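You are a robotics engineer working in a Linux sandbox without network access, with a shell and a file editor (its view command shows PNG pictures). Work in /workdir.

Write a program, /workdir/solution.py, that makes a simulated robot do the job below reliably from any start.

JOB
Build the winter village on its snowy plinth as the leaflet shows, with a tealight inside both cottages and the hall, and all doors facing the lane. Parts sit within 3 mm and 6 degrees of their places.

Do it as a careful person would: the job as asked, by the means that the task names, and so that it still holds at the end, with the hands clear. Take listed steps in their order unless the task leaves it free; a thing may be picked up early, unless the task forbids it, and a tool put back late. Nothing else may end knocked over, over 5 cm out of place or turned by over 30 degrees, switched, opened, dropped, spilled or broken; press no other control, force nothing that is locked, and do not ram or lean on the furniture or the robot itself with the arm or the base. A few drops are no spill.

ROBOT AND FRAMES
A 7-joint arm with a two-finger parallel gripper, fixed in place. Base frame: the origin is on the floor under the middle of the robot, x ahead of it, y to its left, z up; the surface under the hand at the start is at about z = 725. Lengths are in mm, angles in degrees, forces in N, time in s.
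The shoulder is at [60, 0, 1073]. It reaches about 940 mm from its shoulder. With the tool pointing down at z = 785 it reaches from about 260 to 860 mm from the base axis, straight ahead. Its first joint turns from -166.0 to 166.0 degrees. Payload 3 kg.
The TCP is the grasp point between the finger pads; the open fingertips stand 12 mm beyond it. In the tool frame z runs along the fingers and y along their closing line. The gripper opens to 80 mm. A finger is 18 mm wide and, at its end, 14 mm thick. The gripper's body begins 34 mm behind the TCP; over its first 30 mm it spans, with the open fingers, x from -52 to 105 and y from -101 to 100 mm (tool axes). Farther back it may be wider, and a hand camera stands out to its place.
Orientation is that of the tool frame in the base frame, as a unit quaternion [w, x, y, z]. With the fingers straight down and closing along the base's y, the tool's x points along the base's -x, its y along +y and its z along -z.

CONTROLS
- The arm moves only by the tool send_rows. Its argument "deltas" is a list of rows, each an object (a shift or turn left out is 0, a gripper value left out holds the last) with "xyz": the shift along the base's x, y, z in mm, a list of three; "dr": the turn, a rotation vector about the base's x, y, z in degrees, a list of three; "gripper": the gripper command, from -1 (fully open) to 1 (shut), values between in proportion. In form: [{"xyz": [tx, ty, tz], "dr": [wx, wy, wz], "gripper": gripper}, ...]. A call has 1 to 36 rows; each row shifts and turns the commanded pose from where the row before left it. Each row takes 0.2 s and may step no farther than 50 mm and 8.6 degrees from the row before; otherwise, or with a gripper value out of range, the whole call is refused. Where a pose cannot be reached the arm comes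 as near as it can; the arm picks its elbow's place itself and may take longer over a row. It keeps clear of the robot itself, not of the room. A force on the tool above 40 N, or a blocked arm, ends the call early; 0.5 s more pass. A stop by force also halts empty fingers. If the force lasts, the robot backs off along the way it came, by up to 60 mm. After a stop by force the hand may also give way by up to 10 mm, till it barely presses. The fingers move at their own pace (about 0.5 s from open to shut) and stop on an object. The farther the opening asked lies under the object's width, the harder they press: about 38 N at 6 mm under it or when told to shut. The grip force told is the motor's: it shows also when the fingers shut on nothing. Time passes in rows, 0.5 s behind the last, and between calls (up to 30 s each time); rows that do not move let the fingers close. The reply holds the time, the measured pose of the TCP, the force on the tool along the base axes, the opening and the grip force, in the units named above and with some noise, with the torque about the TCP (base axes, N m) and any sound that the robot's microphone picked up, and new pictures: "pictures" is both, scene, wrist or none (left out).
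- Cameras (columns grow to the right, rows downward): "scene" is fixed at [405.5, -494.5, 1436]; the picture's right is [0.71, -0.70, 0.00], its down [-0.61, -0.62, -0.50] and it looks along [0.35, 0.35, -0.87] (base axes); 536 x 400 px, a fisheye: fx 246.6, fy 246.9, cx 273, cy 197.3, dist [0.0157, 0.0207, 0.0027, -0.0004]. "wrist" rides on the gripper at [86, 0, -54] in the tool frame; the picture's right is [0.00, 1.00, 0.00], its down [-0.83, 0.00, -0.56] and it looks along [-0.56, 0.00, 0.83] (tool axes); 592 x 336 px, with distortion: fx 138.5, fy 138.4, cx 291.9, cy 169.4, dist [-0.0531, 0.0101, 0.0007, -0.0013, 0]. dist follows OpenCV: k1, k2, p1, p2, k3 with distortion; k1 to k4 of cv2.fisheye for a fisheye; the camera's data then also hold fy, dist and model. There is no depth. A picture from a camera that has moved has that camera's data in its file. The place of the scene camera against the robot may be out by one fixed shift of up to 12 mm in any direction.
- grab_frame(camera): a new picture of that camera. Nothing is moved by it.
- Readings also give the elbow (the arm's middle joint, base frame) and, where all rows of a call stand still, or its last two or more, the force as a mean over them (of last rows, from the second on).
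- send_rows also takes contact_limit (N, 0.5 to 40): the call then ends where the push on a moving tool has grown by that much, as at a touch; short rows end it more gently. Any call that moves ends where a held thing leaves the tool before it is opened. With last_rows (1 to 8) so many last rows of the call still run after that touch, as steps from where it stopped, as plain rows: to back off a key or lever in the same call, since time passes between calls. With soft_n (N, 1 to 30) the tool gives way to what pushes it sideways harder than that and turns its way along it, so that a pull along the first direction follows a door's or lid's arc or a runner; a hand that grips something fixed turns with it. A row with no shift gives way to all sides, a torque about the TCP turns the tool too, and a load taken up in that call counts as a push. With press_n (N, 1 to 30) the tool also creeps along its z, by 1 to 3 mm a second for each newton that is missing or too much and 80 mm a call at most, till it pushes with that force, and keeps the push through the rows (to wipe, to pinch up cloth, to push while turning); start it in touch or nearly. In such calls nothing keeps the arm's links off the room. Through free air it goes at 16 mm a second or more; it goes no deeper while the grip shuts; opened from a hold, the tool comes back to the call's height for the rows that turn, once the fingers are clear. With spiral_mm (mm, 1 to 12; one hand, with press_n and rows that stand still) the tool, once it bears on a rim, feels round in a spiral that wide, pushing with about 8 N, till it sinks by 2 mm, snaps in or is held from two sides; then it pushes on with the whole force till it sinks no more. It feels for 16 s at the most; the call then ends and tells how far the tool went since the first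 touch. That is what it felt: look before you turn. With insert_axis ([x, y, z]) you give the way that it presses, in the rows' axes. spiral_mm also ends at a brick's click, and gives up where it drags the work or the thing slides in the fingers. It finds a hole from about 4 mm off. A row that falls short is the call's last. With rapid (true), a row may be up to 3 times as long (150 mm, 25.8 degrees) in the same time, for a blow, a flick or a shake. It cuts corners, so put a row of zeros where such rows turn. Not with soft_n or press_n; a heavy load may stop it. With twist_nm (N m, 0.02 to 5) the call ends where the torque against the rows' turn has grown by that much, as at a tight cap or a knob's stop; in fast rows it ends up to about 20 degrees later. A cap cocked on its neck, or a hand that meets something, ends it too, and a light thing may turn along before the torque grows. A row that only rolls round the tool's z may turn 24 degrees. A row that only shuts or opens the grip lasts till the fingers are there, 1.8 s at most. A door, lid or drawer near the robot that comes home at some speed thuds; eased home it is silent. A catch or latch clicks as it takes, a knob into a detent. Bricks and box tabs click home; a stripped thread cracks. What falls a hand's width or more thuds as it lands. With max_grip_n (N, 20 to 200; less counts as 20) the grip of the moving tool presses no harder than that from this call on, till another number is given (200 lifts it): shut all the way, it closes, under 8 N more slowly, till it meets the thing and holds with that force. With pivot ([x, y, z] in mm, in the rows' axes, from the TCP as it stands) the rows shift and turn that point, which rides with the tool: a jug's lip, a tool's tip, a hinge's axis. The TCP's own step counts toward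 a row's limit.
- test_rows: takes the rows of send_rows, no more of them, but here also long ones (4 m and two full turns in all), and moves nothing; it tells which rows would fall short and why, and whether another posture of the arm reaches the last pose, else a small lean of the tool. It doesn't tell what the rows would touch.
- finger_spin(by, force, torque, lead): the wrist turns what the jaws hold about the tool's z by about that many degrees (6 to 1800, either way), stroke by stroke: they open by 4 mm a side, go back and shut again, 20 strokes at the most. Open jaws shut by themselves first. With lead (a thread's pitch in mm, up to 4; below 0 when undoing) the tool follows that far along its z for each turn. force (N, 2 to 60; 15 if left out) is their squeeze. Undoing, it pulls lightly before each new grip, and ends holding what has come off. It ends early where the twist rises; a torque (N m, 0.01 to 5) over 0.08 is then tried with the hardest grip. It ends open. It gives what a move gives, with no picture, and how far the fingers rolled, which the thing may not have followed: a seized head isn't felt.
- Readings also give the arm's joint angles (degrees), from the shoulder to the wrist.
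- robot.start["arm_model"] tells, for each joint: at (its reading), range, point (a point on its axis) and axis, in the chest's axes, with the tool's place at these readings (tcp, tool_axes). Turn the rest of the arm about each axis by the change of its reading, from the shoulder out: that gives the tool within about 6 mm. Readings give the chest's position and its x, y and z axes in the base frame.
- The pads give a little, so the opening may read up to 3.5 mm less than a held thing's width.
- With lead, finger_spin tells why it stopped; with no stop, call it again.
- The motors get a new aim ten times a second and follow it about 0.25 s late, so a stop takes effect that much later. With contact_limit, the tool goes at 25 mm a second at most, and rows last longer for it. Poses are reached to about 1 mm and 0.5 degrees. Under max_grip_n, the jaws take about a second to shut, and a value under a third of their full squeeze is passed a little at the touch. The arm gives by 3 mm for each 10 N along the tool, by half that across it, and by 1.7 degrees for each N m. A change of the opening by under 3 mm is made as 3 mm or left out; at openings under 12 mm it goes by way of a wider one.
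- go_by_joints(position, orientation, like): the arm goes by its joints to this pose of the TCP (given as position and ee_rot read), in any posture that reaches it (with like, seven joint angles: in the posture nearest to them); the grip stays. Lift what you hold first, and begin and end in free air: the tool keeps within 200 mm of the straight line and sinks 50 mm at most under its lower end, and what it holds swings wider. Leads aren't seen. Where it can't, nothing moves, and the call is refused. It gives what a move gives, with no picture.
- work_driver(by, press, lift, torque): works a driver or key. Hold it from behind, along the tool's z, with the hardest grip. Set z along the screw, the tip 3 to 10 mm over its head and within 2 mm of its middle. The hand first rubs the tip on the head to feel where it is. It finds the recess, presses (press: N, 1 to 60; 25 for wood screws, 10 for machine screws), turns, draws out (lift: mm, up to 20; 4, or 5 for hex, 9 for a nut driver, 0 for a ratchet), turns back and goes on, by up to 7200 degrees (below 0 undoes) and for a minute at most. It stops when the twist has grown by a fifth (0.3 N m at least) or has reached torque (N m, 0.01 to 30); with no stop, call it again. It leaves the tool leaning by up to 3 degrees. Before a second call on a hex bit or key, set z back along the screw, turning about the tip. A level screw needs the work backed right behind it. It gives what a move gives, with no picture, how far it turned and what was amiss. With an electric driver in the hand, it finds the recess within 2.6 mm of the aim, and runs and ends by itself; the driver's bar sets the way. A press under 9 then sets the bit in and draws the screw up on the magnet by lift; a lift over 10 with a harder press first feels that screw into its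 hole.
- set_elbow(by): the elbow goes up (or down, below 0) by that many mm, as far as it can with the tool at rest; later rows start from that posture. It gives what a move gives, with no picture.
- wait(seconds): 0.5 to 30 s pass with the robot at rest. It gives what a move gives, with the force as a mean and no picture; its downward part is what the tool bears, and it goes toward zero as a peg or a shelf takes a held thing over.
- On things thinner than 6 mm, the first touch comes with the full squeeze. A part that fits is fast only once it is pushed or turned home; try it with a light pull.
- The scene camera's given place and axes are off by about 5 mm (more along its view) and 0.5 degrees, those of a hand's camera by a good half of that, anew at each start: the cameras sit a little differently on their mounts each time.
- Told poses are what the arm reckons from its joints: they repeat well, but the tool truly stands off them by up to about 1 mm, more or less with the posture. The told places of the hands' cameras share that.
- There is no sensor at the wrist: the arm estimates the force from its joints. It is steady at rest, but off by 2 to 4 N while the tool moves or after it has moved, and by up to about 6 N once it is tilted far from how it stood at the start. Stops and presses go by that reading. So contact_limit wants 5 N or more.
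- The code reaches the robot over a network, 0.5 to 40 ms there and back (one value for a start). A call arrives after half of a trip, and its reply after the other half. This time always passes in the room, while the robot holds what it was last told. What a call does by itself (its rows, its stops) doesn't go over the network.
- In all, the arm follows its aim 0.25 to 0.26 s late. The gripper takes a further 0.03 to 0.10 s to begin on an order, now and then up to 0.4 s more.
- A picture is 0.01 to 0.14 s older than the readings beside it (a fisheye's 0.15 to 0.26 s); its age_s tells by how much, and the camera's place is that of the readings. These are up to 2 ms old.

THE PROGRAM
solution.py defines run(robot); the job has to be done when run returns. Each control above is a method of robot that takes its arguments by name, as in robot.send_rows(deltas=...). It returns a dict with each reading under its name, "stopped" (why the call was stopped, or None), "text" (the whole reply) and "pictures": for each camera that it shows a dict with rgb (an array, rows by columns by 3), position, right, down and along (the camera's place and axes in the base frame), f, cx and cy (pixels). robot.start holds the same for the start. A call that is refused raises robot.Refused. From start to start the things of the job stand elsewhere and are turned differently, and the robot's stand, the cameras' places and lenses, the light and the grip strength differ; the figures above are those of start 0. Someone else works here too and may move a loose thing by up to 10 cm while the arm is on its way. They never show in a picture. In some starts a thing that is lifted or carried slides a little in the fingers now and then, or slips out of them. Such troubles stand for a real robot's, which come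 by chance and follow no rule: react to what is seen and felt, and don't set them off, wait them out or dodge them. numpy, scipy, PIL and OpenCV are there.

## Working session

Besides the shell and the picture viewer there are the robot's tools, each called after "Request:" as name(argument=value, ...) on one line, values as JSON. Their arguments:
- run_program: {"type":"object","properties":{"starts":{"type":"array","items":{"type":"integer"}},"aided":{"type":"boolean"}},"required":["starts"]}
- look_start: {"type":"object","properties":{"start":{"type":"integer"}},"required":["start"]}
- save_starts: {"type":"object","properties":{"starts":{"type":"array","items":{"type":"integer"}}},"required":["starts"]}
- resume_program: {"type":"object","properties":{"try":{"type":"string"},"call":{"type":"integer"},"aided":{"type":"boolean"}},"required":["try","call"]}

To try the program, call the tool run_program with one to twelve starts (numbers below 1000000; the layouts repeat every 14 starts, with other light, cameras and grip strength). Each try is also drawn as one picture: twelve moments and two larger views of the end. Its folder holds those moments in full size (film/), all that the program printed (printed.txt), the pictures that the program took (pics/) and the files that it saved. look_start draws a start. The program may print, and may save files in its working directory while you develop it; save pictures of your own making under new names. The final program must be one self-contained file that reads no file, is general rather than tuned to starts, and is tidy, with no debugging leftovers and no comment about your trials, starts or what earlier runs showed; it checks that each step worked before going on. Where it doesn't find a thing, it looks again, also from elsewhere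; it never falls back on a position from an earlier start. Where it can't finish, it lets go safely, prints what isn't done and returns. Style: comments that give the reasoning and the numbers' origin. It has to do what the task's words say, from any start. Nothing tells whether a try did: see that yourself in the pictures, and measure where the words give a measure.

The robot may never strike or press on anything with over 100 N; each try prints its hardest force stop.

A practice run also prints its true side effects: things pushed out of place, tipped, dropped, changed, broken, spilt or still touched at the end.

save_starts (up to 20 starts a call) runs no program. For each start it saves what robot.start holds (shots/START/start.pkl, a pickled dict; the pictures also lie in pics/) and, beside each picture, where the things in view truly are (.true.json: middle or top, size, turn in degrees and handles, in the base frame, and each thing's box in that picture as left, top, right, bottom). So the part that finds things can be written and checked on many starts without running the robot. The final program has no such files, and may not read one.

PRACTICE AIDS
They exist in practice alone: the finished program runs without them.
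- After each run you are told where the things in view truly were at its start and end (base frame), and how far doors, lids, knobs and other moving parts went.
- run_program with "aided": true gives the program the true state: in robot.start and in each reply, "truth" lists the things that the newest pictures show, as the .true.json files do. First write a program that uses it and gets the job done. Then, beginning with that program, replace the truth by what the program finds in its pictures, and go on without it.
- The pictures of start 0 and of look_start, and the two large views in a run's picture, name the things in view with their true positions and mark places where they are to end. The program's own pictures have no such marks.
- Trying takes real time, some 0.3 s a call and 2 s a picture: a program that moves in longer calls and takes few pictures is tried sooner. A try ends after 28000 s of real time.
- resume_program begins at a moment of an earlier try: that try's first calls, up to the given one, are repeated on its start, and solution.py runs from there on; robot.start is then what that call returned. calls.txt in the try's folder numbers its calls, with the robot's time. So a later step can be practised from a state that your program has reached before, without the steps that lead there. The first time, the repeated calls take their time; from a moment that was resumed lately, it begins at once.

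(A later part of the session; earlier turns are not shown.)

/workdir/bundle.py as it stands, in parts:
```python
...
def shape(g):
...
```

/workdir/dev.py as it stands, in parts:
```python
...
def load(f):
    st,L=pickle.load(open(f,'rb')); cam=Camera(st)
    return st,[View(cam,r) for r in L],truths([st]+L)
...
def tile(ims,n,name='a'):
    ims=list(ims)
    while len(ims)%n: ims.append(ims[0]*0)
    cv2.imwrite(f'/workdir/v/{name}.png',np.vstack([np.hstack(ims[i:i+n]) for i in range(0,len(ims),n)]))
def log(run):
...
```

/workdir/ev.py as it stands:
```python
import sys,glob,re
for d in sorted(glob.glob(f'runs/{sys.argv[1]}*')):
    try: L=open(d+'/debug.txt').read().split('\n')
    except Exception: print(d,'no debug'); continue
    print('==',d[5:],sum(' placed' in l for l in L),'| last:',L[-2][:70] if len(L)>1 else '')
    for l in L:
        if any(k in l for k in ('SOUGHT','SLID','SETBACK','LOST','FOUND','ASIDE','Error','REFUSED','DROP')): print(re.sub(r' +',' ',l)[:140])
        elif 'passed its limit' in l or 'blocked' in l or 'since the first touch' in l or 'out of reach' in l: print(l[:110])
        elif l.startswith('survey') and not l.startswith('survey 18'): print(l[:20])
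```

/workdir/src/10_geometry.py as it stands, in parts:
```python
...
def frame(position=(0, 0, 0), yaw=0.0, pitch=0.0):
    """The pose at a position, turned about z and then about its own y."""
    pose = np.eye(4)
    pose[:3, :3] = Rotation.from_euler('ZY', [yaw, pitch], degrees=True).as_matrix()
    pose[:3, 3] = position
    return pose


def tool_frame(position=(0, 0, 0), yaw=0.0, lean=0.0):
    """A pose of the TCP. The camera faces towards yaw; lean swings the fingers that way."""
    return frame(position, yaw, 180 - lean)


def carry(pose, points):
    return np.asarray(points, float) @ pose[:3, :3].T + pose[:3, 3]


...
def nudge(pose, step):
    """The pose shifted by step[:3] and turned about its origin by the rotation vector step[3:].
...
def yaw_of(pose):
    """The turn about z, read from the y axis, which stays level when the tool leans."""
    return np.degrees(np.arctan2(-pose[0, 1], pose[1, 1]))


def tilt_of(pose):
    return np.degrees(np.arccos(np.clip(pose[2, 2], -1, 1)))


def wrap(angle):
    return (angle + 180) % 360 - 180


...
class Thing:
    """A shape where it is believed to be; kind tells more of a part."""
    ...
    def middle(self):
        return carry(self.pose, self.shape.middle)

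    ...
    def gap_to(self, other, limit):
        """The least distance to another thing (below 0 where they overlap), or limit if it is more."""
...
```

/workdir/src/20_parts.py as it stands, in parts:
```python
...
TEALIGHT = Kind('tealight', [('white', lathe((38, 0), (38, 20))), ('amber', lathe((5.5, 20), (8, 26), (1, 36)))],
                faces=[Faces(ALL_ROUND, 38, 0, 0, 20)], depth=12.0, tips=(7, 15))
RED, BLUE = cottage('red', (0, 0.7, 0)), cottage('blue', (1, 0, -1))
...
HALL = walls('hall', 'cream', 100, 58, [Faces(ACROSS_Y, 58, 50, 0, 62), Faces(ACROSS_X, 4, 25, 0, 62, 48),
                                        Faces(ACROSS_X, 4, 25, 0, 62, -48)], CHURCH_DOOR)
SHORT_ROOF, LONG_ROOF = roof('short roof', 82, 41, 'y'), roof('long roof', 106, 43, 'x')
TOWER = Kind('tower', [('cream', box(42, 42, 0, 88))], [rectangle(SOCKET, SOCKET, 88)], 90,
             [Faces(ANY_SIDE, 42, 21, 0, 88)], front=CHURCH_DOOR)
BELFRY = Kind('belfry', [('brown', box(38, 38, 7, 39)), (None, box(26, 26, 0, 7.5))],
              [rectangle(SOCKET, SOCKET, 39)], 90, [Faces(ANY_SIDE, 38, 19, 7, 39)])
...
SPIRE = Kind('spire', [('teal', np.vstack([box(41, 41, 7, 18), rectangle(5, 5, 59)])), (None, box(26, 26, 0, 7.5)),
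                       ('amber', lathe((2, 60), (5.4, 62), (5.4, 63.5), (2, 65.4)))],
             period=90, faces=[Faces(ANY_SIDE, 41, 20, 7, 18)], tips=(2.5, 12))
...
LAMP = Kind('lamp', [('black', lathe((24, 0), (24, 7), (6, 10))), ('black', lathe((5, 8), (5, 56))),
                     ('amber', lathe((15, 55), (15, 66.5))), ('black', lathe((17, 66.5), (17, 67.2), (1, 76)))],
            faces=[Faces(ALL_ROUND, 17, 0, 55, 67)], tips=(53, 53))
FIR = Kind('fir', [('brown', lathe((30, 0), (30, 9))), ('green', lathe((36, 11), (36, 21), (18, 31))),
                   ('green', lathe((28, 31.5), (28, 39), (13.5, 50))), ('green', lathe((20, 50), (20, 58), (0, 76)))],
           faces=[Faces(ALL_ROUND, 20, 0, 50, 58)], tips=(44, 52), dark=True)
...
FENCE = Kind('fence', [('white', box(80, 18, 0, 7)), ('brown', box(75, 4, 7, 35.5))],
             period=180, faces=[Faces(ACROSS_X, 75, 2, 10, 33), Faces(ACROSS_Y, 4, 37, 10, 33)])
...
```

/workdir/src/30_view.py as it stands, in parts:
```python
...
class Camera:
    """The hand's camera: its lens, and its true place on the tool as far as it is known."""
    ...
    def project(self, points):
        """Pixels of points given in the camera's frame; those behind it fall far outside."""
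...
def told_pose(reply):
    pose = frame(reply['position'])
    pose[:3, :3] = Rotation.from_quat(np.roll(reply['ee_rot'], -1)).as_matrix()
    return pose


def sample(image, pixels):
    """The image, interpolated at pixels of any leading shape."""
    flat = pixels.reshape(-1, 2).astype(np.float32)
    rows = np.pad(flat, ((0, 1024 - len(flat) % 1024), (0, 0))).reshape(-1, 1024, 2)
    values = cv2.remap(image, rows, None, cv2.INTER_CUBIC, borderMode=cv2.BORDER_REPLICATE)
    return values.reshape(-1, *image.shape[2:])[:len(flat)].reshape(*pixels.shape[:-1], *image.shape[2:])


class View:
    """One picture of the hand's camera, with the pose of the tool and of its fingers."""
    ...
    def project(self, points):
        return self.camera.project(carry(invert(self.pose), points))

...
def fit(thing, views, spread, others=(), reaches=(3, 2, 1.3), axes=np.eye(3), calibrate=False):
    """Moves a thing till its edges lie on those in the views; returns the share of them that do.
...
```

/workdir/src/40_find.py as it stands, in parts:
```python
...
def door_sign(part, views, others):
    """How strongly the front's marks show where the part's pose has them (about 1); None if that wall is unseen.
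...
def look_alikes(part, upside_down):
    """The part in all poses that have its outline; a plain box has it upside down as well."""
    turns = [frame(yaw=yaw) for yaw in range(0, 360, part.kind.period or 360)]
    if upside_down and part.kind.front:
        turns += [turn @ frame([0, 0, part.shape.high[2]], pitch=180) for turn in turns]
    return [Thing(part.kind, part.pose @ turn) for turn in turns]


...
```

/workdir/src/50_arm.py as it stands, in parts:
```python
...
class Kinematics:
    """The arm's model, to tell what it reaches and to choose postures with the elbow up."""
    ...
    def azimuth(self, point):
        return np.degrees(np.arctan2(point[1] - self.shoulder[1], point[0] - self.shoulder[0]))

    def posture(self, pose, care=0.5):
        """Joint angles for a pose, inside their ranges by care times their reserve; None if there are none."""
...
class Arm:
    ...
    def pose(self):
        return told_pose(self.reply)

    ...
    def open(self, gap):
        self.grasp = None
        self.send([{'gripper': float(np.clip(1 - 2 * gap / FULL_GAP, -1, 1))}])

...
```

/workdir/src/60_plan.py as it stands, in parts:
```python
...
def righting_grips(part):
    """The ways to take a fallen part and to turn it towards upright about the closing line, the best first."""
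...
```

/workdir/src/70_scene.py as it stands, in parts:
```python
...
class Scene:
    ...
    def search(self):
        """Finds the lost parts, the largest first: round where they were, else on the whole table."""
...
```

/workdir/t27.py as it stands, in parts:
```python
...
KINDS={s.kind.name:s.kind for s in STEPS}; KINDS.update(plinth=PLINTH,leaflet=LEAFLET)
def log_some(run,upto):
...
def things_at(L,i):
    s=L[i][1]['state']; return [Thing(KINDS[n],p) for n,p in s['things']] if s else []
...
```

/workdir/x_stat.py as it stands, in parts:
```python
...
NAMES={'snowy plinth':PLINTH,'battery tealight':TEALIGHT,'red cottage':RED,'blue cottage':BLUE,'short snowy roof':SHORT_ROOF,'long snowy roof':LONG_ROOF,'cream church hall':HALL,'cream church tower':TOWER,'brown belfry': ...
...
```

```bash
cd /workdir; python ev.py 023_start31 | head -70; python ev.py 023_start30 | head -60
```

```text
== 023_start31 18 | last:  INSPECTED call 878 t 1550.1 18
DROP tealight 4 call 58
SETBACK it slipped in the fingers call 59 t 116.7 [508.6, -185.2, 780.8] 0.0
 LOST tealight [ 508.7 -185.7 780.2] call 59 t 116.7 err [-42.3 -17.7 37.2] yaw 0.0 tilt 0/0
 SOUGHT tealight call 75 t 141.3 4 [ 550.6 -167.3 742.3] merit 1.01 err [-0.4 0.7 -0.7] yaw 0.0 tilt 0/0
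 FOUND tealight [ 550.5 -167.3 743.1] call 75 t 141.3 err [-0.5 0.7 0.1] yaw 0.0 tilt 0/0
DROP blue cottage 1 call 212
SETBACK the hand met something call 213 t 372.8 [690.3, 263.9, 785.5] 58.2
 FOUND blue cottage [677.2 232.9 756.1] call 219 t 382.4 err [10.2 -3.1 0.1] yaw 4.5 tilt 0/0
 LOST blue cottage [677.2 232.9 756.1] call 219 t 382.4 err [10.2 -3.1 0.1] yaw 4.5 tilt 0/0
 ASIDE call 219 t 382.4 [677.2 232.9 725.1] tilt 0
 SOUGHT blue cottage call 233 t 403.9 4 [666.7 236.4 755.9] merit 1.08 err [-0.3 0.4 -0.1] yaw 0.4 tilt 180/0
 FOUND blue cottage [666.7 236.4 756.1] call 233 t 403.9 err [-0.3 0.4 0.1] yaw 0.4 tilt 0/0
DROP short roof 0 call 270
SETBACK the hand met something call 271 t 477.9 [414.7, -674.7, 787.6] 15.3
 FOUND short roof [ 595.8 -306.9 754.6] call 278 t 490.0 err [0.8 0.1 0.6] yaw 0.7 tilt 0/0
 LOST short roof [ 595.8 -306.9 754.6] call 278 t 490.0 err [0.8 0.1 0.6] yaw 0.7 tilt 0/0
 ASIDE call 278 t 490.0 [ 595.8 -306.9 725.1] tilt 0
 SOUGHT short roof call 293 t 513.5 4 [ 595.8 -306.3 753.7] merit 1.07 err [ 0.8 0.7 -0.3] yaw 0.7 tilt 0/0
 FOUND short roof [ 595.8 -306.3 754.6] call 293 t 513.5 err [0.8 0.7 0.6] yaw 0.7 tilt 0/0
DROP long roof 0 call 328
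SETBACK the hand met something call 329 t 582.1 [477.2, 163.0, 791.3] 15.4
 FOUND long roof [487. 163.4 755.6] call 335 t 590.3 err [-1. 0.4 0.6] yaw 0.5 tilt 0/0
 LOST long roof [487. 163.4 755.6] call 335 t 590.3 err [-1. 0.4 0.6] yaw 0.5 tilt 0/0
 ASIDE call 335 t 590.3 [487. 163.4 725.1] tilt 0
 SOUGHT long roof call 348 t 611.2 4 [487.5 163.4 754.7] merit 1.23 err [-0.5 0.4 -0.3] yaw -0.1 tilt 0/0
 FOUND long roof [487.5 163.4 755.6] call 348 t 611.2 err [-0.5 0.4 0.6] yaw -0.1 tilt 0/0
 SLID short roof call 390 t 695.9 [-1.8 -0. 8.8 -0. -0. -0. ] err [-27.8 2. -10.2] yaw 1.2 tilt 0/70
SETBACK it has turned in the fingers call 393 t 698.5 [358.2, 8.2, 864.8] 15.4
 SLID short roof call 396 t 703.6 [-1.8 -0. 8.8 -0. -0. -0. ] no truth
 FOUND short roof [427. 173.6 754.6] call 399 t 708.7 err [-78. 5.6 0.6] yaw 1.3 tilt 0/0
 LOST short roof [427. 173.6 754.6] call 399 t 708.7 err [-78. 5.6 0.6] yaw 1.3 tilt 0/0
 ASIDE call 399 t 708.7 [427. 173.6 725.1] tilt 0
 SOUGHT short roof call 412 t 729.4 4 [505.2 168.6 754. ] merit 1.22 err [0.2 0.6 0. ] yaw 0.6 tilt 0/0
 FOUND short roof [505. 168.6 754.6] call 412 t 729.4 err [0. 0.6 0.6] yaw 0.6 tilt 0/0
DROP tower 6 call 451
SETBACK it slipped in the fingers call 452 t 810.2 [382.7, 233.7, 811.6] 0.0
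 LOST tower [383.2 233.3 783.8] call 452 t 810.2 err [ -0.8 -41.7 14.8] yaw 57.0 tilt 0/0
 SOUGHT tower call 468 t 835.3 4 [383.8 275.2 768.4] merit 1.23 err [-0.2 0.2 -0.6] yaw -90.2 tilt 180/0
 FOUND tower [383.7 275.2 769.1] call 468 t 835.3 err [-0.3 0.2 0.1] yaw -0.2 tilt 0/0
 LOST belfry [610.4 59.6 744.6] call 496 t 896.0 err [49.4 -7.4 0.6] yaw -1.7 tilt 0/0
SETBACK parts have been moved call 496 t 896.0 [610.3, 59.1, 832.7] 50.7
 SOUGHT belfry call 512 t 922.0 4 [560.2 68.2 743.9] merit 1.23 err [-0.8 1.2 -0.1] yaw -0.2 tilt 0/0
 FOUND belfry [560.3 68. 744.6] call 512 t 922.0 err [-0.7 1. 0.6] yaw -0.3 tilt 0/0
DROP belfry 0 call 523
SETBACK the hand met something call 524 t 957.1 [560.1, 69.1, 764.1] 37.2
 FOUND belfry [616.8 73.1 744.6] call 530 t 966.2 err [0.8 1.1 0.6] yaw 0.4 tilt 0/0
 LOST belfry [616.8 73.1 744.6] call 530 t 966.2 err [0.8 1.1 0.6] yaw 0.4 tilt 0/0
 ASIDE call 530 t 966.2 [616.8 73.1 725.1] tilt 0
 SOUGHT belfry call 546 t 991.8 4 [615.9 72.5 743.9] merit 1.2 err [-0.1 0.5 -0.1] yaw 0.2 tilt 0/0
 FOUND belfry [615.9 72.5 744.6] call 546 t 991.8 err [-0.1 0.5 0.6] yaw 0.2 tilt 0/0
DROP spire 1 call 580
SETBACK it slipped in the fingers call 581 t 1058.5 [565.2, 314.2, 760.8] 0.0
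 LOST spire [565.6 314.7 776.6] call 581 t 1058.5 err [ -8.4 -26.3 17.6] yaw -28.7 tilt 1/30
 SOUGHT spire call 598 t 1085.6 4 [582.6 336.8 757.7] merit 1.19 err [-0.4 -0.2 0.7] yaw 0.6 tilt 40/39
 FOUND spire [582.6 336.8 757.7] call 598 t 1085.6 err [-0.4 -0.2 0.7] yaw 0.6 tilt 40/39
 FOUND spire [577.4 333.2 760.3] call 615 t 1122.4 err [ 2.4 -11.8 4.3] yaw 0.6 tilt 21/0
 LOST spire [577.4 333.2 760.3] call 615 t 1122.4 err [ 2.4 -11.8 4.3] yaw 0.6 tilt 21/0
 ASIDE call 615 t 1122.4 [575.5 344.8 729.8] tilt 21
 SOUGHT spire call 630 t 1146.5 4 [574.3 345.6 756.6] merit 1.17 err [-0.7 0.6 0.6] yaw 1.3 tilt 0/0
 FOUND spire [574.5 345.4 757.8] call 630 t 1146.5 err [-0.5 0.4 1.8] yaw 1.6 tilt 0/0
DROP lamp 4 call 688
SETBACK it slipped in the fingers call 689 t 1247.6 [478.6, 242.4, 806.3] 0.0
 LOST lamp [479. 243.2 778.7] call 689 t 1247.6 no truth
 SOUGHT lamp call 706 t 1273.8 4 [458.9 288.8 763. ] merit 1.2 no truth
 FOUND lamp [458.9 288.7 763.1] call 706 t 1273.8 no truth
DROP fir 6 call 764
SETBACK it slipped in the fingers call 765 t 1368.5 [448.0, -526.6, 810.8] 0.0
 LOST fir [ 448.3 -527.3 789. ] call 765 t 1368.5 err [-2.7 -1.3 27. ] yaw 0.0 tilt 1/0
 SOUGHT fir call 781 t 1393.5 4 [ 452. -525.8 763.3] merit 1.12 err [1. 0.2 1.3] yaw 0.0 tilt 0/0
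== 023_start30 7 | last: RuntimeError: call cap
DROP red cottage 8 call 135
SETBACK it slipped in the fingers call 136 t 236.8 [371.3, -261.1, 832.0] 0.0
 LOST red cottage [ 371.4 -261.2 817.1] call 136 t 236.8 err [ -0.6 -18.2 39.1] yaw -10.8 tilt 0/0
 LOST tealight [ 371.6 -260.8 753. ] call 153 t 263.3 err [ 3.6 -11.8 -1. ] yaw 0.0 tilt 0/90
 SOUGHT red cottage call 153 t 263.3 4 [ 371.2 -241.8 777.2] merit 0.92 err [-0.8 1.2 -0.8] yaw -0.2 tilt 180/0
 FOUND red cottage [ 371.3 -241.7 778.1] call 153 t 263.3 err [-0.7 1.3 0.1] yaw -0.3 tilt 0/0
 SOUGHT tealight call 166 t 302.1 4 [338.9 -39.7 763. ] merit 0.78 err [ 0.9 25.3 10. ] yaw 0.0 tilt 152/0
 FOUND tealight [338.9 -39.7 763. ] call 166 t 302.1 err [ 0.9 25.3 10. ] yaw 0.0 tilt 152/0
 LOST tealight [338.9 -39.7 763. ] call 171 t 323.9 err [ 0.9 25.3 10. ] yaw 0.0 tilt 152/0
SETBACK parts have been moved call 171 t 323.9 [425.8, -171.2, 859.3] 79.6
 SOUGHT tealight call 184 t 344.2 4 [256.2 179. 746.9] merit 0.52 err [-74.8 110. -6.1] yaw 0.0 tilt 92/0
 FOUND tealight [256.2 179. 746.9] call 184 t 344.2 err [-74.8 110. -6.1] yaw 0.0 tilt 92/0
 FOUND red cottage [ 616.7 -286.6 756.1] call 202 t 383.8 err [0.7 0.4 0.1] yaw -0.3 tilt 0/0
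 ASIDE call 203 t 384.5 [ 616.7 -286.6 725.1] tilt 0
 LOST tealight [256.2 179. 746.9] call 209 t 397.2 err [-74.8 110. -6.1] yaw 0.0 tilt 92/0
SETBACK parts have been moved call 209 t 397.2 [259.3, 179.9, 847.7] 49.6
 SOUGHT tealight call 224 t 421.5 4 [370.5 -42.2 763.8] merit 0.54 err [32.5 22.8 10.8] yaw 0.0 tilt 122/0
 FOUND tealight [370.5 -42.2 763.8] call 224 t 421.5 err [32.5 22.8 10.8] yaw 0.0 tilt 122/0
 LOST tealight [370.5 -42.2 763.8] call 224 t 421.5 err [32.5 22.8 10.8] yaw 0.0 tilt 122/0
SETBACK the hand has no room or reach to take it call 224 t 421.5 [292.7, 212.5, 853.1] 79.6
 SOUGHT tealight call 239 t 454.7 4 [ 537.1 -229.3 773.5] merit 0.0 err [-71.9 62.7 34.5] yaw 0.0 tilt 11/137
 SOUGHT tealight call 267 t 514.3 12 [429. 121.6 757.1] merit 0.36 err [98. 52.6 4.1] yaw 0.0 tilt 67/0
 SOUGHT tealight call 284 t 574.9 4 [685.9 37.8 744.9] merit 0.13 no truth
SETBACK it is not to be seen call 284 t 574.9 [429.4, 121.3, 853.0] 79.6
 SOUGHT tealight call 299 t 610.9 4 [316.2 -44.6 763.9] merit 0.65 err [-21.8 20.4 10.9] yaw 0.0 tilt 153/0
 FOUND tealight [316.2 -44.6 763.9] call 299 t 610.9 err [-21.8 20.4 10.9] yaw 0.0 tilt 153/0
 LOST tealight [316.2 -44.6 763.9] call 303 t 631.6 err [-21.8 20.4 10.9] yaw 0.0 tilt 153/0
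SETBACK parts have been moved call 303 t 631.6 [316.6, -55.1, 858.6] 49.6
 SOUGHT tealight call 318 t 656.4 4 [423.4 -64. 750. ] merit 0.34 err [85.4 1. -3. ] yaw 0.0 tilt 135/0
 SOUGHT tealight call 344 t 706.4 12 [ 451.9 -147.5 751.1] merit 0.53 err [113.9 -82.5 -1.9] yaw 0.0 tilt 98/0
 SOUGHT tealight call 360 t 764.6 4 [353.9 78.9 755.8] merit 0.5 err [22.9 9.9 2.8] yaw 0.0 tilt 153/0
 FOUND tealight [353.9 78.9 755.8] call 360 t 764.6 err [22.9 9.9 2.8] yaw 0.0 tilt 153/0
 LOST tealight [353.9 78.9 755.8] call 364 t 783.3 err [22.9 9.9 2.8] yaw 0.0 tilt 153/0
SETBACK parts have been moved call 364 t 783.3 [357.8, 67.4, 854.2] 49.6
 SOUGHT tealight call 378 t 805.1 4 [425.2 -65.7 748.4] merit 0.4 err [87.2 -0.7 -4.6] yaw 0.0 tilt 131/0
 SOUGHT tealight call 405 t 859.4 12 [439.3 112.8 759.4] merit 0.37 err [108.3 43.8 6.4] yaw 0.0 tilt 81/0
 SOUGHT tealight call 422 t 918.6 4 [ 372.6 -150.5 765.7] merit 0.63 err [ 34.6 -85.5 12.7] yaw 0.0 tilt 151/0
 FOUND tealight [ 372.6 -150.5 765.7] call 422 t 918.6 err [ 34.6 -85.5 12.7] yaw 0.0 tilt 151/0
 LOST tealight [ 372.6 -150.5 765.7] call 430 t 948.8 err [ 34.6 -85.5 12.7] yaw 0.0 tilt 151/0
SETBACK parts have been moved call 430 t 948.8 [370.6, -136.1, 847.5] 49.6
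 SOUGHT tealight call 445 t 973.8 4 [ 494.2 -389.9 748.1] merit 0.8 err [-114.8 -97.9 9.1] yaw 0.0 tilt 85/137
 FOUND tealight [ 494.2 -389.9 748.1] call 445 t 973.8 err [-114.8 -97.9 9.1] yaw 0.0 tilt 85/137
 LOST tealight [ 494.2 -389.9 748.1] call 450 t 993.3 err [-114.8 -97.9 9.1] yaw 0.0 tilt 85/137
SETBACK parts have been moved call 450 t 993.3 [541.7, -391.6, 845.7] 32.0
 SOUGHT tealight call 465 t 1018.3 4 [ 612.3 -125.8 749.5] merit 0.33 err [ 3.3 166.2 10.5] yaw 0.0 tilt 78/137
SETBACK it is not to be seen call 465 t 1018.3 [493.9, -390.1, 853.1] 80.0
SETBACK it is not to be seen call 465 t 1018.3 [493.9, -390.1, 853.1] 80.0
SETBACK it is not to be seen call 465 t 1018.3 [493.9, -390.1, 853.1] 80.0
SETBACK it is not to be seen call 465 t 1018.3 [493.9, -390.1, 853.1] 80.0
SETBACK it is not to be seen call 465 t 1018.3 [493.9, -390.1, 853.1] 80.0
DROP hall 4 call 509
SETBACK it slipped in the fingers call 510 t 1107.1 [366.5, 325.2, 839.9] 0.0
 LOST hall [369.7 322.6 825.3] call 510 t 1107.1 err [ -6.3 -51.4 71.3] yaw -41.7 tilt 16/90
 SOUGHT hall call 525 t 1130.0 4 [375.5 373.8 753.2] merit 1.2 err [-0.5 -0.2 -0.8] yaw 25.0 tilt 90/90
 FOUND hall [375.5 373.8 753.2] call 525 t 1130.0 err [-0.5 -0.2 -0.8] yaw -155.0 tilt 90/90
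 FOUND long roof [404.5 252.6 755.6] call 542 t 1173.4 err [-1.5 0.6 0.6] yaw 0.2 tilt 0/0
 ASIDE call 543 t 1174.1 [404.5 252.6 725.1] tilt 0
 FOUND long roof [404.5 252.6 755.6] call 559 t 1195.4 err [-0.5 -0.4 0.6] yaw 0.2 tilt 0/0
 ASIDE call 560 t 1196.1 [404.5 252.6 725.1] tilt 0Exception ignored on flushing sys.stdout:
BrokenPipeError: [Errno 32] Broken pipe
```

```bash
cd /workdir && cat > ev.py <<'E'
import sys,glob,re,signal
signal.signal(signal.SIGPIPE,signal.SIG_DFL)
lo,hi=(int(sys.argv[2]),int(sys.argv[3])) if len(sys.argv)>3 else (0,99999)
for d in sorted(glob.glob(f'runs/{sys.argv[1]}*')):
    try: L=open(d+'/debug.txt').read().split('\n')
    except Exception: print(d,'no debug'); continue
    print('==',d[5:],sum(' placed' in l for l in L),'| last:',L[-2][:70] if len(L)>1 else '')
    out=[];prev=''
    for l in L:
        m=re.search(r'call (\d+)|\[ (\d+) ',l); n=int(m[1] or m[2]) if m else lo
        if not lo<=n<=hi: continue
        w=l.split()[:1]; w=w[0] if w else ''
        what=re.match(r'\s*\w+ ([a-z ]*?) ?(\[|call|\d)',l); what=what[1] if what else ''
        e=re.search(r'err \[(.*?)\] yaw (\S+) tilt (\S+)',l); e=f" e{sum(float(x)**2 for x in e[1].split())**.5:.0f} t{e[3]}" if e else ''
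        s=None
        if w=='SOUGHT': s=f"seek {what}@{n} m{re.search(r'merit (\S+)',l)[1]}{e}"
        elif w=='SETBACK': s=f"!{l[8:l.index(' call')][:32]}@{n}"
        elif w=='LOST' and not(prev=='FOUND' and n==pn): s=f"lost {what}@{n}{e}"
        elif w=='ASIDE': s=f"aside@{n} t{l.split()[-1]}"
        elif w=='DROP': s=f"\nDROP {what}@{n}"
        elif w=='SLID': s=f"slid {what}@{n} {re.search(r'\[(.*?)\]',l)[1].split()[2]}{e}"
        elif w=='NOTE' or 'Error' in l or 'REFUSED' in l: s=l[:100]
        elif 'passed its limit' in l: s=f'FORCE@{n}'
        elif 'blocked' in l: s=f'BLOCKED@{n}'
        elif 'since the first touch' in l: s=f'spiral@{n}'
        elif 'out of reach' in l: s=f'short@{n}'
        elif l.startswith('survey') and not l.startswith('survey 18'): s=l[:10]
        if s and (not out or s!=out[-1]): out.append(s)
        prev,pn=w,n
    print('; '.join(out))
E
python ev.py 023_start30 500 900 | cut -c1-1800; python ev.py 023_start32 | cut -c1-1500; python ev.py 023_start33 | cut -c1-1500
```

```text
== 023_start30 7 | last: RuntimeError: call cap

DROP hall@509; !it slipped in the fingers@510; lost hall@510 e88 t16/90; seek hall@525 m1.2 e1 t90/90; aside@543 t0; aside@560 t0; aside@577 t0; aside@595 t0; aside@612 t0; aside@629 t0; aside@646 t0; aside@663 t0; aside@680 t0; aside@697 t0; aside@714 t0; aside@732 t0; slid long roof@745 3. e1 t0/0; aside@749 t0; 
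DROP blue cottage@759; !it slipped in the fingers@760; lost blue cottage@760 e51 t0/0; seek blue cottage@775 m1.2 e2 t180/0; aside@809 t0; aside@841 t0; aside@873 t0;     if s.n>CAP: raise RuntimeError('call cap'); RuntimeError: call cap
== 023_start32 16 | last:  INSPECTED call 1404 t 2261.8 16

DROP tealight@58; !it slipped in the fingers@59; lost tealight@59 e57 t0/0; seek tealight@76 m1.09 e1 t1/0; 
DROP hall@186; !the hand met something@187; aside@193 t0; seek hall@207 m1.29 e1 t180/0; 
DROP blue cottage@251; !the hand met something@252; aside@259 t0; seek blue cottage@273 m1.21 e0 t180/0; aside@307 t0; aside@341 t0; aside@375 t0; aside@409 t0; aside@443 t0; aside@477 t0; aside@512 t0; lost blue cottage@516 e94 t0/0; !parts have been moved@516; seek blue cottage@529 m1.21 e1 t180/0; aside@564 t0; aside@598 t0; aside@632 t0; aside@666 t0; aside@701 t0; 
DROP tower@757; !the hand met something@758; aside@766 t0; seek tower@782 m1.34 e1 t180/0; 
DROP fir@954; !it slipped in the fingers@955; lost fir@955 e149 t0/101; seek fir@972 m1.18 e1 t101/101; aside@992 t41; seek fir@1006 m1.06 e1 t101/101; FORCE@1019; !the arm met something@1019; lost fir@1019 e10 t20/54; seek fir@1037 m1.13 e2 t101/101; aside@1055 t0; !it has turned in the fingers@1069; aside@1075 t44; seek fir@1089 m1.06 e2 t101/101; slid fir@1104 -13.3 e3 t58/59; aside@1107 t44; seek fir@1122 m1.13 e2 t101/101; aside@1140 t0; aside@1157 t32; seek fir@1171 m1.14 e2 t101/101; aside@1189 t32; seek fir@1203 m1.13 e2 t102/101; slid fir@1218 -2.1 e2 t34/35; aside@1221 t33; seek fir@1235 m1.18 e2 t101/101; aside@1253 t32; seek fir@1267 m1.08 e2 t101/101; !it has turned in the fingers@1282; aside@1288 t44; seek fir@1303 m0.96 e2 t101/101; FORCE@1316; !the arm met something@1316; lost fir@1316 e2 t20/25; seek fir@1335 m1.07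 e1 t0/0
== 023_start33 14 | last: RuntimeError: call cap

DROP tealight@78; !it slipped in the fingers@79; lost tealight@79 e24 t0/0; seek tealight@95 m1.0 e1 t0/0; 
DROP red cottage@154; !it slipped in the fingers@155; lost red cottage@155 e80 t0/0; seek red cottage@172 m1.13 e1 t179/0; 
DROP hall@208; !it slipped in the fingers@209; lost hall@209 e45 t0/0; seek hall@226 m1.29 e0 t180/0; 
DROP short roof@290; !the hand met something@291; aside@297 t0; seek short roof@312 m1.13 e1 t0/0; 
DROP tower@392; !the hand met something@393; aside@399 t0; seek tower@413 m1.32 e0 t180/0; 
DROP belfry@451; !it slipped in the fingers@452; lost belfry@452 e38 t0/0; seek belfry@468 m1.32 e1 t1/0; 
DROP fence@526; !it slipped in the fingers@527; lost fence@527; seek fence@543 m0.74; 
DROP lamp@576; !it slipped in the fingers@577; lost lamp@577; seek lamp@595 m0.99; aside@614 t28; seek lamp@628 m1.03; aside@645 t24; seek lamp@659 m1.01; aside@678 t24; seek lamp@692 m1.02; slid lamp@709 2.; aside@712 t36; seek lamp@726 m0.99; slid lamp@742 4.3; aside@745 t35; seek lamp@759 m1.0; aside@779 t37; seek lamp@793 m0.96; !the hand has no room or reach to@793; seek lamp@806 m0.97; slid lamp@821 2.; aside@824 t33; seek lamp@838 m0.99; slid lamp@855 2.3; aside@858 t36; seek lamp@872 m0.95; slid lamp@889 3.9; aside@892 t35; seek lamp@906 m0.98; slid lamp@923 3.6; aside@926 t35; seek lamp@940 m0.97; slid lamp@957 2.; aside@960 t35; seek lamp@974 m0.97; slid lamp@991 2.; aside@994 t36; seek lamp@1008 m0.98; aside@1026 t27; seek lamp@1040 m1.01; aside@1057 t38; seek lamp@1071 m0.98; slid lamp@1088 2.3; aside@1091 t35; seek lamp@1105 m0.98; slid lamp@1122 2.3; aside@1125 t35; seek lamp@1139 m0.97; !the hand has no room or reach to@1139; seek lamp@1153 m0.94; slid lamp@1167 2.3; aside@1170 t33; seek lamp@1184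 m0.98; aside@1204 t36; seek lamp@1218 m1.01; aside@1238 t36; seek lamp@1252 m0.97; aside@1270 t27; seek lamp@1284 m1.03; !the hand has no room or reach to@1284; seek lamp@1298 m0.98; slid lamp@1315 2.; aside@1318 t32; seek lamp@1332 m0.99; aside@1350 t27; seek lamp@1364 m1.01; slid lamp@1378 2.7; aside@1381 t35; seek lamp@1395 m0.99; slid lamp@1412 2.3; aside@1415 t35; seek lamp@1429 m1.01; 
DROP fir@1465; !it slipped in the fingers@1466; lost fir@1466 e57 t18/101; seek fir@1483 m1.02 e1 t101/101; slid fir@1498 2. e2 t29/30; aside@1501 t29;     if s.n>CAP: raise RuntimeError('call cap'); RuntimeError: call cap
```

```bash
cd /workdir && cat > t33.py <<'E'
import sys
A2=sys.argv
exec(open('t30.py').read().split("if __name__=='__main__':\n    st,L,cam=log_some('022")[0])
run,i=A2[1],int(A2[2])
st,L,cam=log_some(run,i+4)
j=max(k for k in range(1,i) if L[k][1]['state']); jj=min(k for k in range(i,i+4) if L[k][1]['state'])
T=things_at(L,jj); h=L[jj][1]['state']['hold']
p=told_pose(L[i-1][2]); print(L[i-1][2]['joint angles'],L[i][2]['joint angles'],L[i-1][2]['t'],L[i][2]['t'])
for row in L[i][1]['deltas']:
    p=nudge(p,np.r_[row['xyz'],row['dr']]); load=Thing(KINDS[h[0]],p@h[1])
    g=min((load.gap_to(t,60),t.kind.name) for t in T)
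    print(p[:3,3],round(yaw_of(p)),np.round(row['xyz']),'bottom',round(load.bottom),round(g[0],1),g[1])
print(L[i][2]['text'][:300])
E
python t33.py 023_start31 388; python t27.py 023_start31 384 393 t | cut -c1-120
```

```text
[-21.9, -13.1, 26.0, 166.5, 11.4, 37.5, -4.0] [0.7, -11.9, 0.8, 166.6, 1.6, 37.1, 2.9] 693.1 694.5
384 send 1 PIC  681.9 [337.0, -563.9, 774.0] 65 [1.4, -0.9, 2.6] 15.5 42.9 
385 send 12   687.0 [456.4, -351.4, 863.5] 27 [-0.9, -3.8, 0.4] 15.5 43.3 
386 send 13   690.1 [600.9, -98.5, 789.8] -15 [-1.2, -1.9, 0.2] 16.2 0.1 
387 send 12   693.1 [358.1, 8.8, 866.5] -3 [1.0, -1.4, 2.2] 15.5 42.3 
388 go_b 0   694.5 [358.0, 8.4, 866.7] -3 [0.0, -1.1, 0.3] 15.4 43.0 
389 send 1   695.2 [358.0, 8.4, 866.7] -3 [-0.1, -1.1, 0.6] 15.4 42.8 
390 send 1 PIC  695.9 [358.1, 8.4, 866.7] -3 [-0.1, -1.1, 0.5] 15.4 43.3 
391 send 1   697.1 [357.9, 8.3, 868.1] -3 [0.0, -1.1, 0.5] 15.4 43.1 
392 send 1  6.0 697.8 [358.2, 8.2, 864.8] -3 [-0.5, -2.6, 4.1] 15.4 43.6 
393 send 1 PIC  698.5 [358.2, 8.2, 864.8] -3 [-0.6, -2.6, 4.6] 15.4 42.3 Traceback (most recent call last):
  File "/workdir/t33.py", line 9, in <module>
    for row in L[i][1]['deltas']:
               ~~~~~~~^^^^^^^^^^
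KeyError: 'deltas'
```

View /workdir/v/a.png

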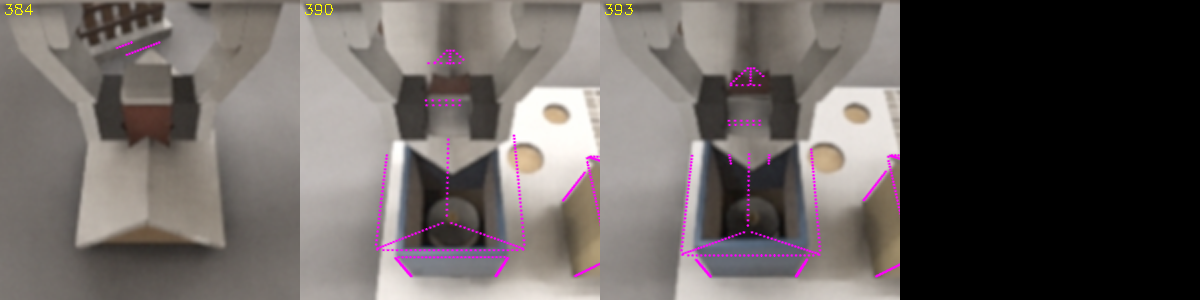

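```bash
cd /workdir && cat > t32.py <<'E'
import sys,re
A2=sys.argv
exec(open('t30.py').read().split("if __name__=='__main__':\n    st,L,cam=log_some('022")[0])
def stream(run):
    import ast
    d=glob.glob(f'/workdir/runs/{run}')[0]; f=open(d+'/log.pkl','rb'); st=pickle.load(f); cam=Camera(st)
    m=re.search(r'mount (\[.*?\])',open(d+'/debug.txt').read()); cam.mount=nudge(cam.told_mount,np.array(ast.literal_eval(m.group(1))))
    i=0
    while True:
        try: e=pickle.load(f)
        except Exception: return
        i+=1; yield i,e,cam
if __name__=='__main__':
  R=collections.defaultdict(list)
  for run in ('023_start30','023_start31','023_start32','023_start33'):
    for i,(n,k,r),cam in stream(run):
        s=k['state']
        if s and s['hold']:
            v=View(cam,r); kind=KINDS[s['hold'][0]]; part=Thing(kind,v.tool@s['hold'][1])
            e=fit(part,[v],[1,1,1,1,1,1],reaches=(4,3,2,1.3))
            R[kind.name].append((round(e,2),run[-2:],i))
  for k,rows in R.items(): print(k,len(rows),[(float(a),b,c) for a,b,c in sorted(rows)[:7]])
E
python t32.py
```

```text
tealight 24 [(0.3499999940395355, '30', 85), (0.4300000071525574, '30', 82), (0.4300000071525574, '31', 114), (0.5299999713897705, '33', 112), (0.550000011920929, '30', 106), (0.5600000023841858, '30', 109), (0.5600000023841858, '33', 59)]
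red cottage 9 [(0.6800000071525574, '30', 199), (0.6800000071525574, '32', 167), (0.699999988079071, '30', 484), (0.699999988079071, '30', 487), (0.7099999785423279, '32', 170), (0.7099999785423279, '33', 193), (0.7300000190734863, '33', 190)]
long roof 25 [(0.3100000023841858, '31', 332), (0.5099999904632568, '31', 367), (0.7300000190734863, '32', 739), (0.7300000190734863, '33', 351), (0.7799999713897705, '30', 745), (0.800000011920929, '30', 728), (0.8199999928474426, '32', 742)]
blue cottage 31 [(0.14000000059604645, '31', 216), (0.2800000011920929, '32', 256), (0.699999988079071, '31', 253), (0.699999988079071, '32', 662), (0.699999988079071, '33', 273), (0.7099999785423279, '32', 337), (0.7099999785423279, '32', 508)]
short roof 20 [(0.09000000357627869, '31', 396), (0.11999999731779099, '31', 275), (0.12999999523162842, '30', 1212), (0.18000000715255737, '33', 294), (0.2199999988079071, '30', 1209), (0.23999999463558197, '31', 393), (0.38999998569488525, '31', 390)]
tower 10 [(0.12999999523162842, '32', 763), (0.3199999928474426, '33', 396), (0.8299999833106995, '33', 434), (0.8399999737739563, '31', 483), (0.8399999737739563, '31', 486), (0.8399999737739563, '32', 800), (0.8600000143051147, '32', 797)]
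belfry 9 [(0.20999999344348907, '31', 527), (0.6399999856948853, '31', 561), (0.7400000095367432, '30', 1400), (0.75, '31', 564), (0.7599999904632568, '32', 819), (0.7599999904632568, '33', 484), (0.7699999809265137, '33', 487)]
hall 7 [(0.10000000149011612, '32', 190), (0.7699999809265137, '32', 226), (0.7699999809265137, '32', 229), (0.7699999809265137, '33', 245), (0.7900000214576721, '33', 242), (0.8399999737739563, '31', 190), (0.8899999856948853, '31', 187)]
spire 7 [(0.5, '32', 846), (0.550000011920929, '32', 843), (0.5699999928474426, '33', 510), (0.5799999833106995, '31', 648), (0.6000000238418579, '31', 645), (0.6000000238418579, '33', 507), (0.6399999856948853, '31', 612)]
fence 6 [(0.5699999928474426, '33', 560), (0.6000000238418579, '33', 557), (0.6100000143051147, '32', 866), (0.6200000047683716, '31', 668), (0.6299999952316284, '32', 869), (0.6899999976158142, '31', 671)]
lamp 32 [(0.3799999952316284, '33', 1088), (0.3799999952316284, '33', 1167), (0.4000000059604645, '33', 1412), (0.4099999964237213, '33', 855), (0.4099999964237213, '33', 1315), (0.41999998688697815, '33', 1122), (0.41999998688697815, '33', 1201)]
fir 27 [(0.029999999329447746, '32', 1282), (0.029999999329447746, '32', 1285), (0.3499999940395355, '32', 1072), (0.3499999940395355, '32', 1104), (0.36000001430511475, '32', 1069), (0.4399999976158142, '33', 1498), (0.5, '32', 1218)]
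```

```bash
cd /workdir && cat > t34.py <<'E'
exec(open('t32.py').read().split("if __name__=='__main__':\n  R=")[0])
import pickle
D=[]
for run in ('023_start31','023_start32','023_start33','022_start37'):
    for i,(n,k,r),cam in stream(run):
        if i>520: break
        s=k['state']
        if not s: continue
        v=None; T=[Thing(KINDS[n],p) for n,p in s['things']]
        for t in T:
            if t.kind.front and tilt_of(t.pose)<1:
                tr=[x for x in r.get('truth',[]) if NAMES.get(x['name']) is t.kind and np.linalg.norm(np.array(x['centre'])-t.middle)<3 and x['tilt']==0]
                if not tr: continue
                v=v or View(cam,r)
                for o in look_alikes(t,False):
                    if door_sign(o,[v],[x for x in T if x is not t]) is not None:
                        x,z=np.meshgrid(np.arange(-50,50.1,1.),np.arange(88,-.1,-1.))
                        P=carry(o.pose,np.stack([x,0*x+t.shape.low[1],z],-1)); sight=v.pose[:3,3]-o.middle
                        D.append((t.kind.name,abs(wrap(yaw_of(o.pose)-tr[0]['yaw']))<10,138*(-o.pose[:3,1]@sight)/(sight@sight),sample(v.light,v.project(P)),run))
pickle.dump(D,open('doors.pkl','wb'))
ims=[]
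for name in ('red cottage','blue cottage','hall','tower'):
    for fr in (True,False):
        c=sorted([d for d in D if d[0]==name and d[1]==fr],key=lambda d:-d[2]); print(name,fr,len(c))
        ims+=[cv2.resize((d[3][...,::-1].clip(0,1)**(1/2.2)*255).astype(np.uint8),None,fx=1.5,fy=1.5) for d in (c[:2]+c[-2:] if fr else c[:4])]
tile(ims,8)
E
python t34.py
```

```text
red cottage True 29
red cottage False 11
blue cottage True 49
blue cottage False 62
hall True 37
hall False 13
tower True 39
tower False 55
```

View /workdir/v/a.png

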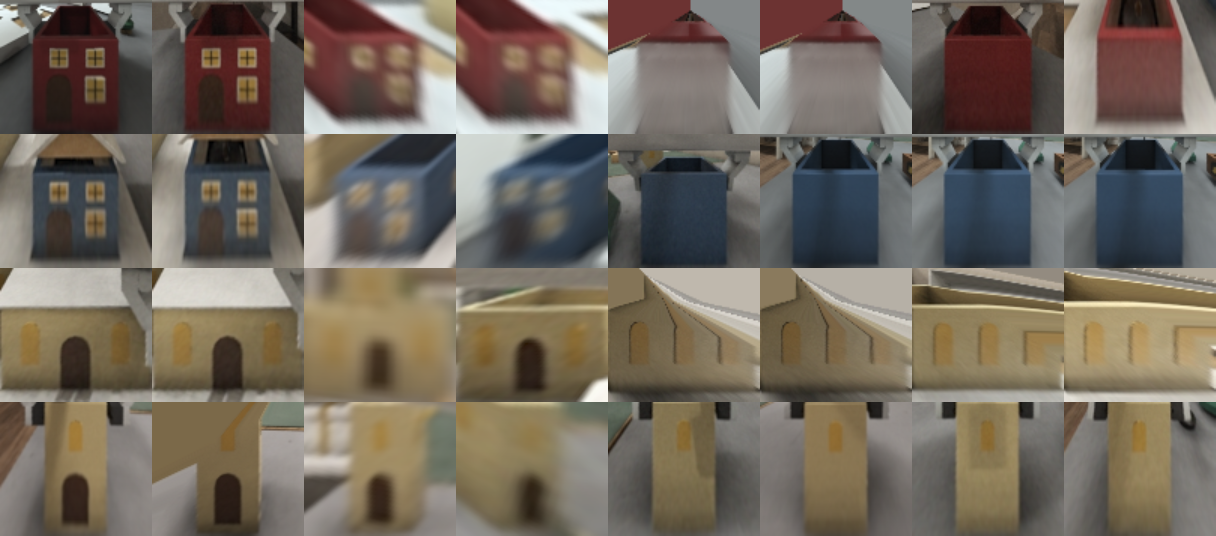

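```bash
cd /workdir && cat > t35.py <<'E'
exec(open('dev.py').read())
D=pickle.load(open('doors.pkl','rb'))
def sign(im,front,H,flip):
    m,p,w=front; P=np.array(m+p,float)
    if flip: P=np.c_[-P[:,0],H-P[:,1]]
    t=np.log(im[(88-P[:,1]).astype(int),(P[:,0]+50).astype(int)].clip(0)+.005)@w
    return np.median(t[:len(m)])-np.median(t[len(m):])
def rep(name,front,H):
    X=[d for d in D if d[0]==name]
    a=np.array([sign(d[3],front,H,0) for d in X if d[1]]); b=np.array([sign(d[3],front,H,1) for d in X if d[1]]); c=np.array([sign(d[3],front,H,f) for d in X if not d[1] for f in (0,1)])
    print(name,front[2],'front',np.percentile(a,[0,10,50]),'flipped',np.percentile(b,[50,100]),'back',np.percentile(c,[50,100]),'diff',(a-b).min().round(2))
for k in (RED,BLUE,HALL,TOWER): rep(k.name,k.front,k.shape.high[2])
for w in ((0,1,0),(.5,.5,-.5),(0,1,-.7),(0,1.5,-1.2),(-.3,1.6,-1)): rep('blue cottage',(BLUE.front[0],BLUE.front[1],w),62)
m=[(x+i,z+j) for x,z in BLUE.front[0] for i,j in ((-3,-3),(3,3))]
for w in ((0,1,0),(0,1,-.7),(0,1.5,-1.2)): rep('blue cottage',(m,BLUE.front[1],w),62)
rep('red cottage',(m,RED.front[1],(0,.7,0)),62)
E
python t35.py
```

```text
red cottage (0, 0.7, 0) front [0.33 0.55 1.03] flipped [-0.96  0.18] back [0.04 0.17] diff 1.05
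blue cottage (1, 0, -1) front [0.97 1.61 2.19] flipped [1.28 1.39] back [-0.08  0.21] diff 0.67
hall (0, -0.5, 0) front [0.01 0.64 0.86] flipped [0.33 0.63] back [0.06 0.14] diff -0.0
tower (0, -0.5, 0) front [0.52 0.66 1.03] flipped [0.08 0.14] back [0.02 0.26] diff 0.43
blue cottage (0, 1, 0) front [0.26 0.44 0.62] flipped [-0.52 -0.02] back [0.08 0.78] diff 0.67
blue cottage (0.5, 0.5, -0.5) front [0.73 1.14 1.49] flipped [0.34 0.47] back [0.03 0.35] diff 0.98
blue cottage (0, 1, -0.7) front [0.54 0.89 1.23] flipped [0.2  0.31] back [0.01 0.23] diff 0.75
blue cottage (0, 1.5, -1.2) front [0.82 1.39 1.96] flipped [0.48 0.63] back [-0.    0.22] diff 0.99
blue cottage (-0.3, 1.6, -1) front [0.59 1.01 1.4 ] flipped [0.14 0.25] back [0.02 0.25] diff 0.8
blue cottage (0, 1, 0) front [0.34 0.87 1.16] flipped [-0.4  -0.07] back [0.09 0.73] diff 0.72
blue cottage (0, 1, -0.7) front [0.5  0.99 1.18] flipped [0.11 0.19] back [0.01 0.17] diff 0.65
blue cottage (0, 1.5, -1.2) front [0.8  1.43 1.82] flipped [0.27 0.44] back [0.01 0.17] diff 0.93
red cottage (0, 0.7, 0) front [0.37 0.51 1.21] flipped [-0.92  0.11] back [0.04 0.2 ] diff 1.29
```

```bash
cd /workdir && cat > t36.py <<'E'
exec(open('t32.py').read().split("if __name__=='__main__':\n  R=")[0])
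def lean(p): return round(np.degrees(np.arctan2(*((frame(yaw=-yaw_of(p))@p)[[0,2],2]*(1,-1)))))
def lying(kind,tilt,yaw=0,spin=0):
    p=frame(yaw=yaw,pitch=tilt)@frame(yaw=spin); t=Thing(kind,p); return Thing(kind,nudge(p,-np.r_[t.middle[:2],t.bottom]))
if __name__=='__main__':
  for kind,tilt,spin in ((LAMP,93,0),(FIR,101,0),(TEALIGHT,90,0),(TEALIGHT,137,0),(HALL,90,90),(HALL,90,0),(RED,90,0),(RED,90,90),(RED,180,0),(TOWER,90,0),(BELFRY,90,0),(BELFRY,180,0),(SPIRE,114,0),(SPIRE,39,0),(FENCE,100,90),(SHORT_ROOF,115,0),(LONG_ROOF,115,90)):
    p=lying(kind,tilt,0,spin); t0=time.time(); G=righting_grips(p)
    print(kind.name,tilt,spin,len(G),round(time.time()-t0,1),' '.join(f'[m{g.merit:.2f} w{g.width} pick{lean(p.pose@g.poses[0])} set{lean(g.rest@g.poses[0])} t{tilt_of(g.rest):.0f} h{g.poses[0][2,3]:.0f}]' for g in G[:9:3]))
E
python t36.py
```

```text
lamp 93 0 20 0.4 [m0.21 w17 pick45 set-48 t0 h60] [m0.15 w17 pick-45 set45 t3 h56] [m0.10 w17 pick-35 set45 t13 h60]
fir 101 0 12 0.4 [m0.06 w20 pick45 set-48 t8 h61] [m-0.02 w20 pick-35 set45 t21 h59] [m-0.17 w20 pick12 set-48 t41 h55]
tealight 90 0 11 0.6 [m0.27 w38 pick-45 set25 t20 h11] [m0.25 w38 pick24 set-44 t22 h11] [m0.21 w38 pick45 set-16 t29 h9]
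tealight 137 0 18 0.5 [m0.03 w38 pick45 set-48 t44 h9] [m-0.06 w38 pick35 set-48 t54 h9] [m-0.16 w38 pick24 set-48 t65 h9]
hall 90 90 4 3.0 [m0.47 w4 pick45 set-45 t0 h53] [m0.47 w4 pick-45 set45 t0 h53]
hall 90 0 0 1.9 
red cottage 90 0 24 1.6 [m0.66 w76 pick45 set-45 t0 h47] [m0.61 w76 pick45 set-45 t0 h51] [m0.57 w76 pick-45 set41 t4 h51]
red cottage 90 90 2 1.7 [m0.86 w58 pick45 set-45 t0 h51]
red cottage 180 0 78 3.0 [m0.00 w58 pick35 set-48 t97 h9] [m-0.03 w58 pick35 set-48 t97 h13] [m-0.07 w58 pick-35 set41 t104 h9]
tower 90 0 24 1.1 [m0.98 w42 pick-45 set45 t0 h71] [m0.97 w42 pick45 set-45 t0 h65] [m0.91 w42 pick35 set-48 t7 h67]
belfry 90 0 19 0.6 [m0.98 w38 pick45 set-45 t0 h22] [m0.90 w38 pick35 set-48 t7 h22] [m0.81 w38 pick-45 set29 t16 h22]
belfry 180 0 76 1.3 [m0.11 w38 pick45 set-48 t87 h20] [m0.11 w38 pick45 set-48 t87 h20] [m0.09 w38 pick45 set-48 t87 h22]
spire 114 0 17 0.7 [m0.32 w41 pick45 set-26 t43 h10] [m0.30 w41 pick-45 set25 t44 h10] [m0.27 w41 pick-45 set25 t44 h8]
spire 39 0 16 1.1 [m0.49 w41 pick-24 set-44 t19 h14] [m0.48 w41 pick0 set21 t18 h12] [m0.47 w41 pick-12 set-26 t25 h12]
fence 100 90 6 0.4 [m-0.28 w75 pick35 set-48 t17 h23] [m-0.43 w75 pick-35 set33 t32 h23]
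short roof 115 0 22 1.3 [m0.17 w16 pick45 set-48 t22 h56] [m0.10 w16 pick35 set-48 t32 h54] [m-0.03 w16 pick12 set-48 t55 h52]
long roof 115 90 22 1.4 [m0.17 w16 pick45 set-48 t22 h58] [m0.10 w16 pick35 set-48 t32 h56] [m-0.03 w16 pick12 set-48 t55 h54]
```

```bash
cd /workdir && cat > t37.py <<'E'
exec(open('t36.py').read().split("if __name__=='__main__':\n  for kind")[0])
st,L,cam=log_some('023_start33',700)
K=Kinematics(st); print(K.low,K.high)
for ln in (45,-48):
    print('lean',ln,'rel yaw -180..165')
    for r in range(300,900,70):
        print(r,''.join('#' if all(K.posture(tool_frame([60+r,0,z],y,ln),1) is not None for z in (745,880)) else ('+' if all(K.posture(tool_frame([60+r,0,z],y,ln),.3) is not None for z in (745,880)) else '.') for y in range(-180,180,15)))
for i in range(595,700):
    n,k,r=L[i]
    if k.get('max_grip_n'): p=told_pose(r); print(i,p[:3,3],'r',round(np.linalg.norm(p[:2,3]-[60,0])),'rel',round(wrap(yaw_of(p)-K.azimuth(p[:3,3]))),'lean',lean(p))
E
python t37.py
```

```text
[-164.  -99. -164.    6. -164.  -33. -209.] [164.  99. 164. 174. 164. 179. 119.]
lean 45 rel yaw -180..165
300 ###..............#######
370 ###.............########
440 ###.............########
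510 ###.............########
580 ###............#.#######
650 ...............#######..
720 .........###########....
790 .......##..###..##......
860 .........+#####+........
lean -48 rel yaw -180..165
300 .....###############....
370 ....#################...
440 ....#################...
510 ....#################...
580 ...#.###############.#..
650 ...#.#####.....#####.#..
720 +#######.........######.
790 ##..##.............##.##
860 #..+.................+.#
605 [292.8 550.  741.9] r 597 rel 66 lean -24
638 [253.7 517.6 743.1] r 553 rel -26 lean 22
670 [215.2 481.3 743.2] r 506 rel -30 lean 21
```

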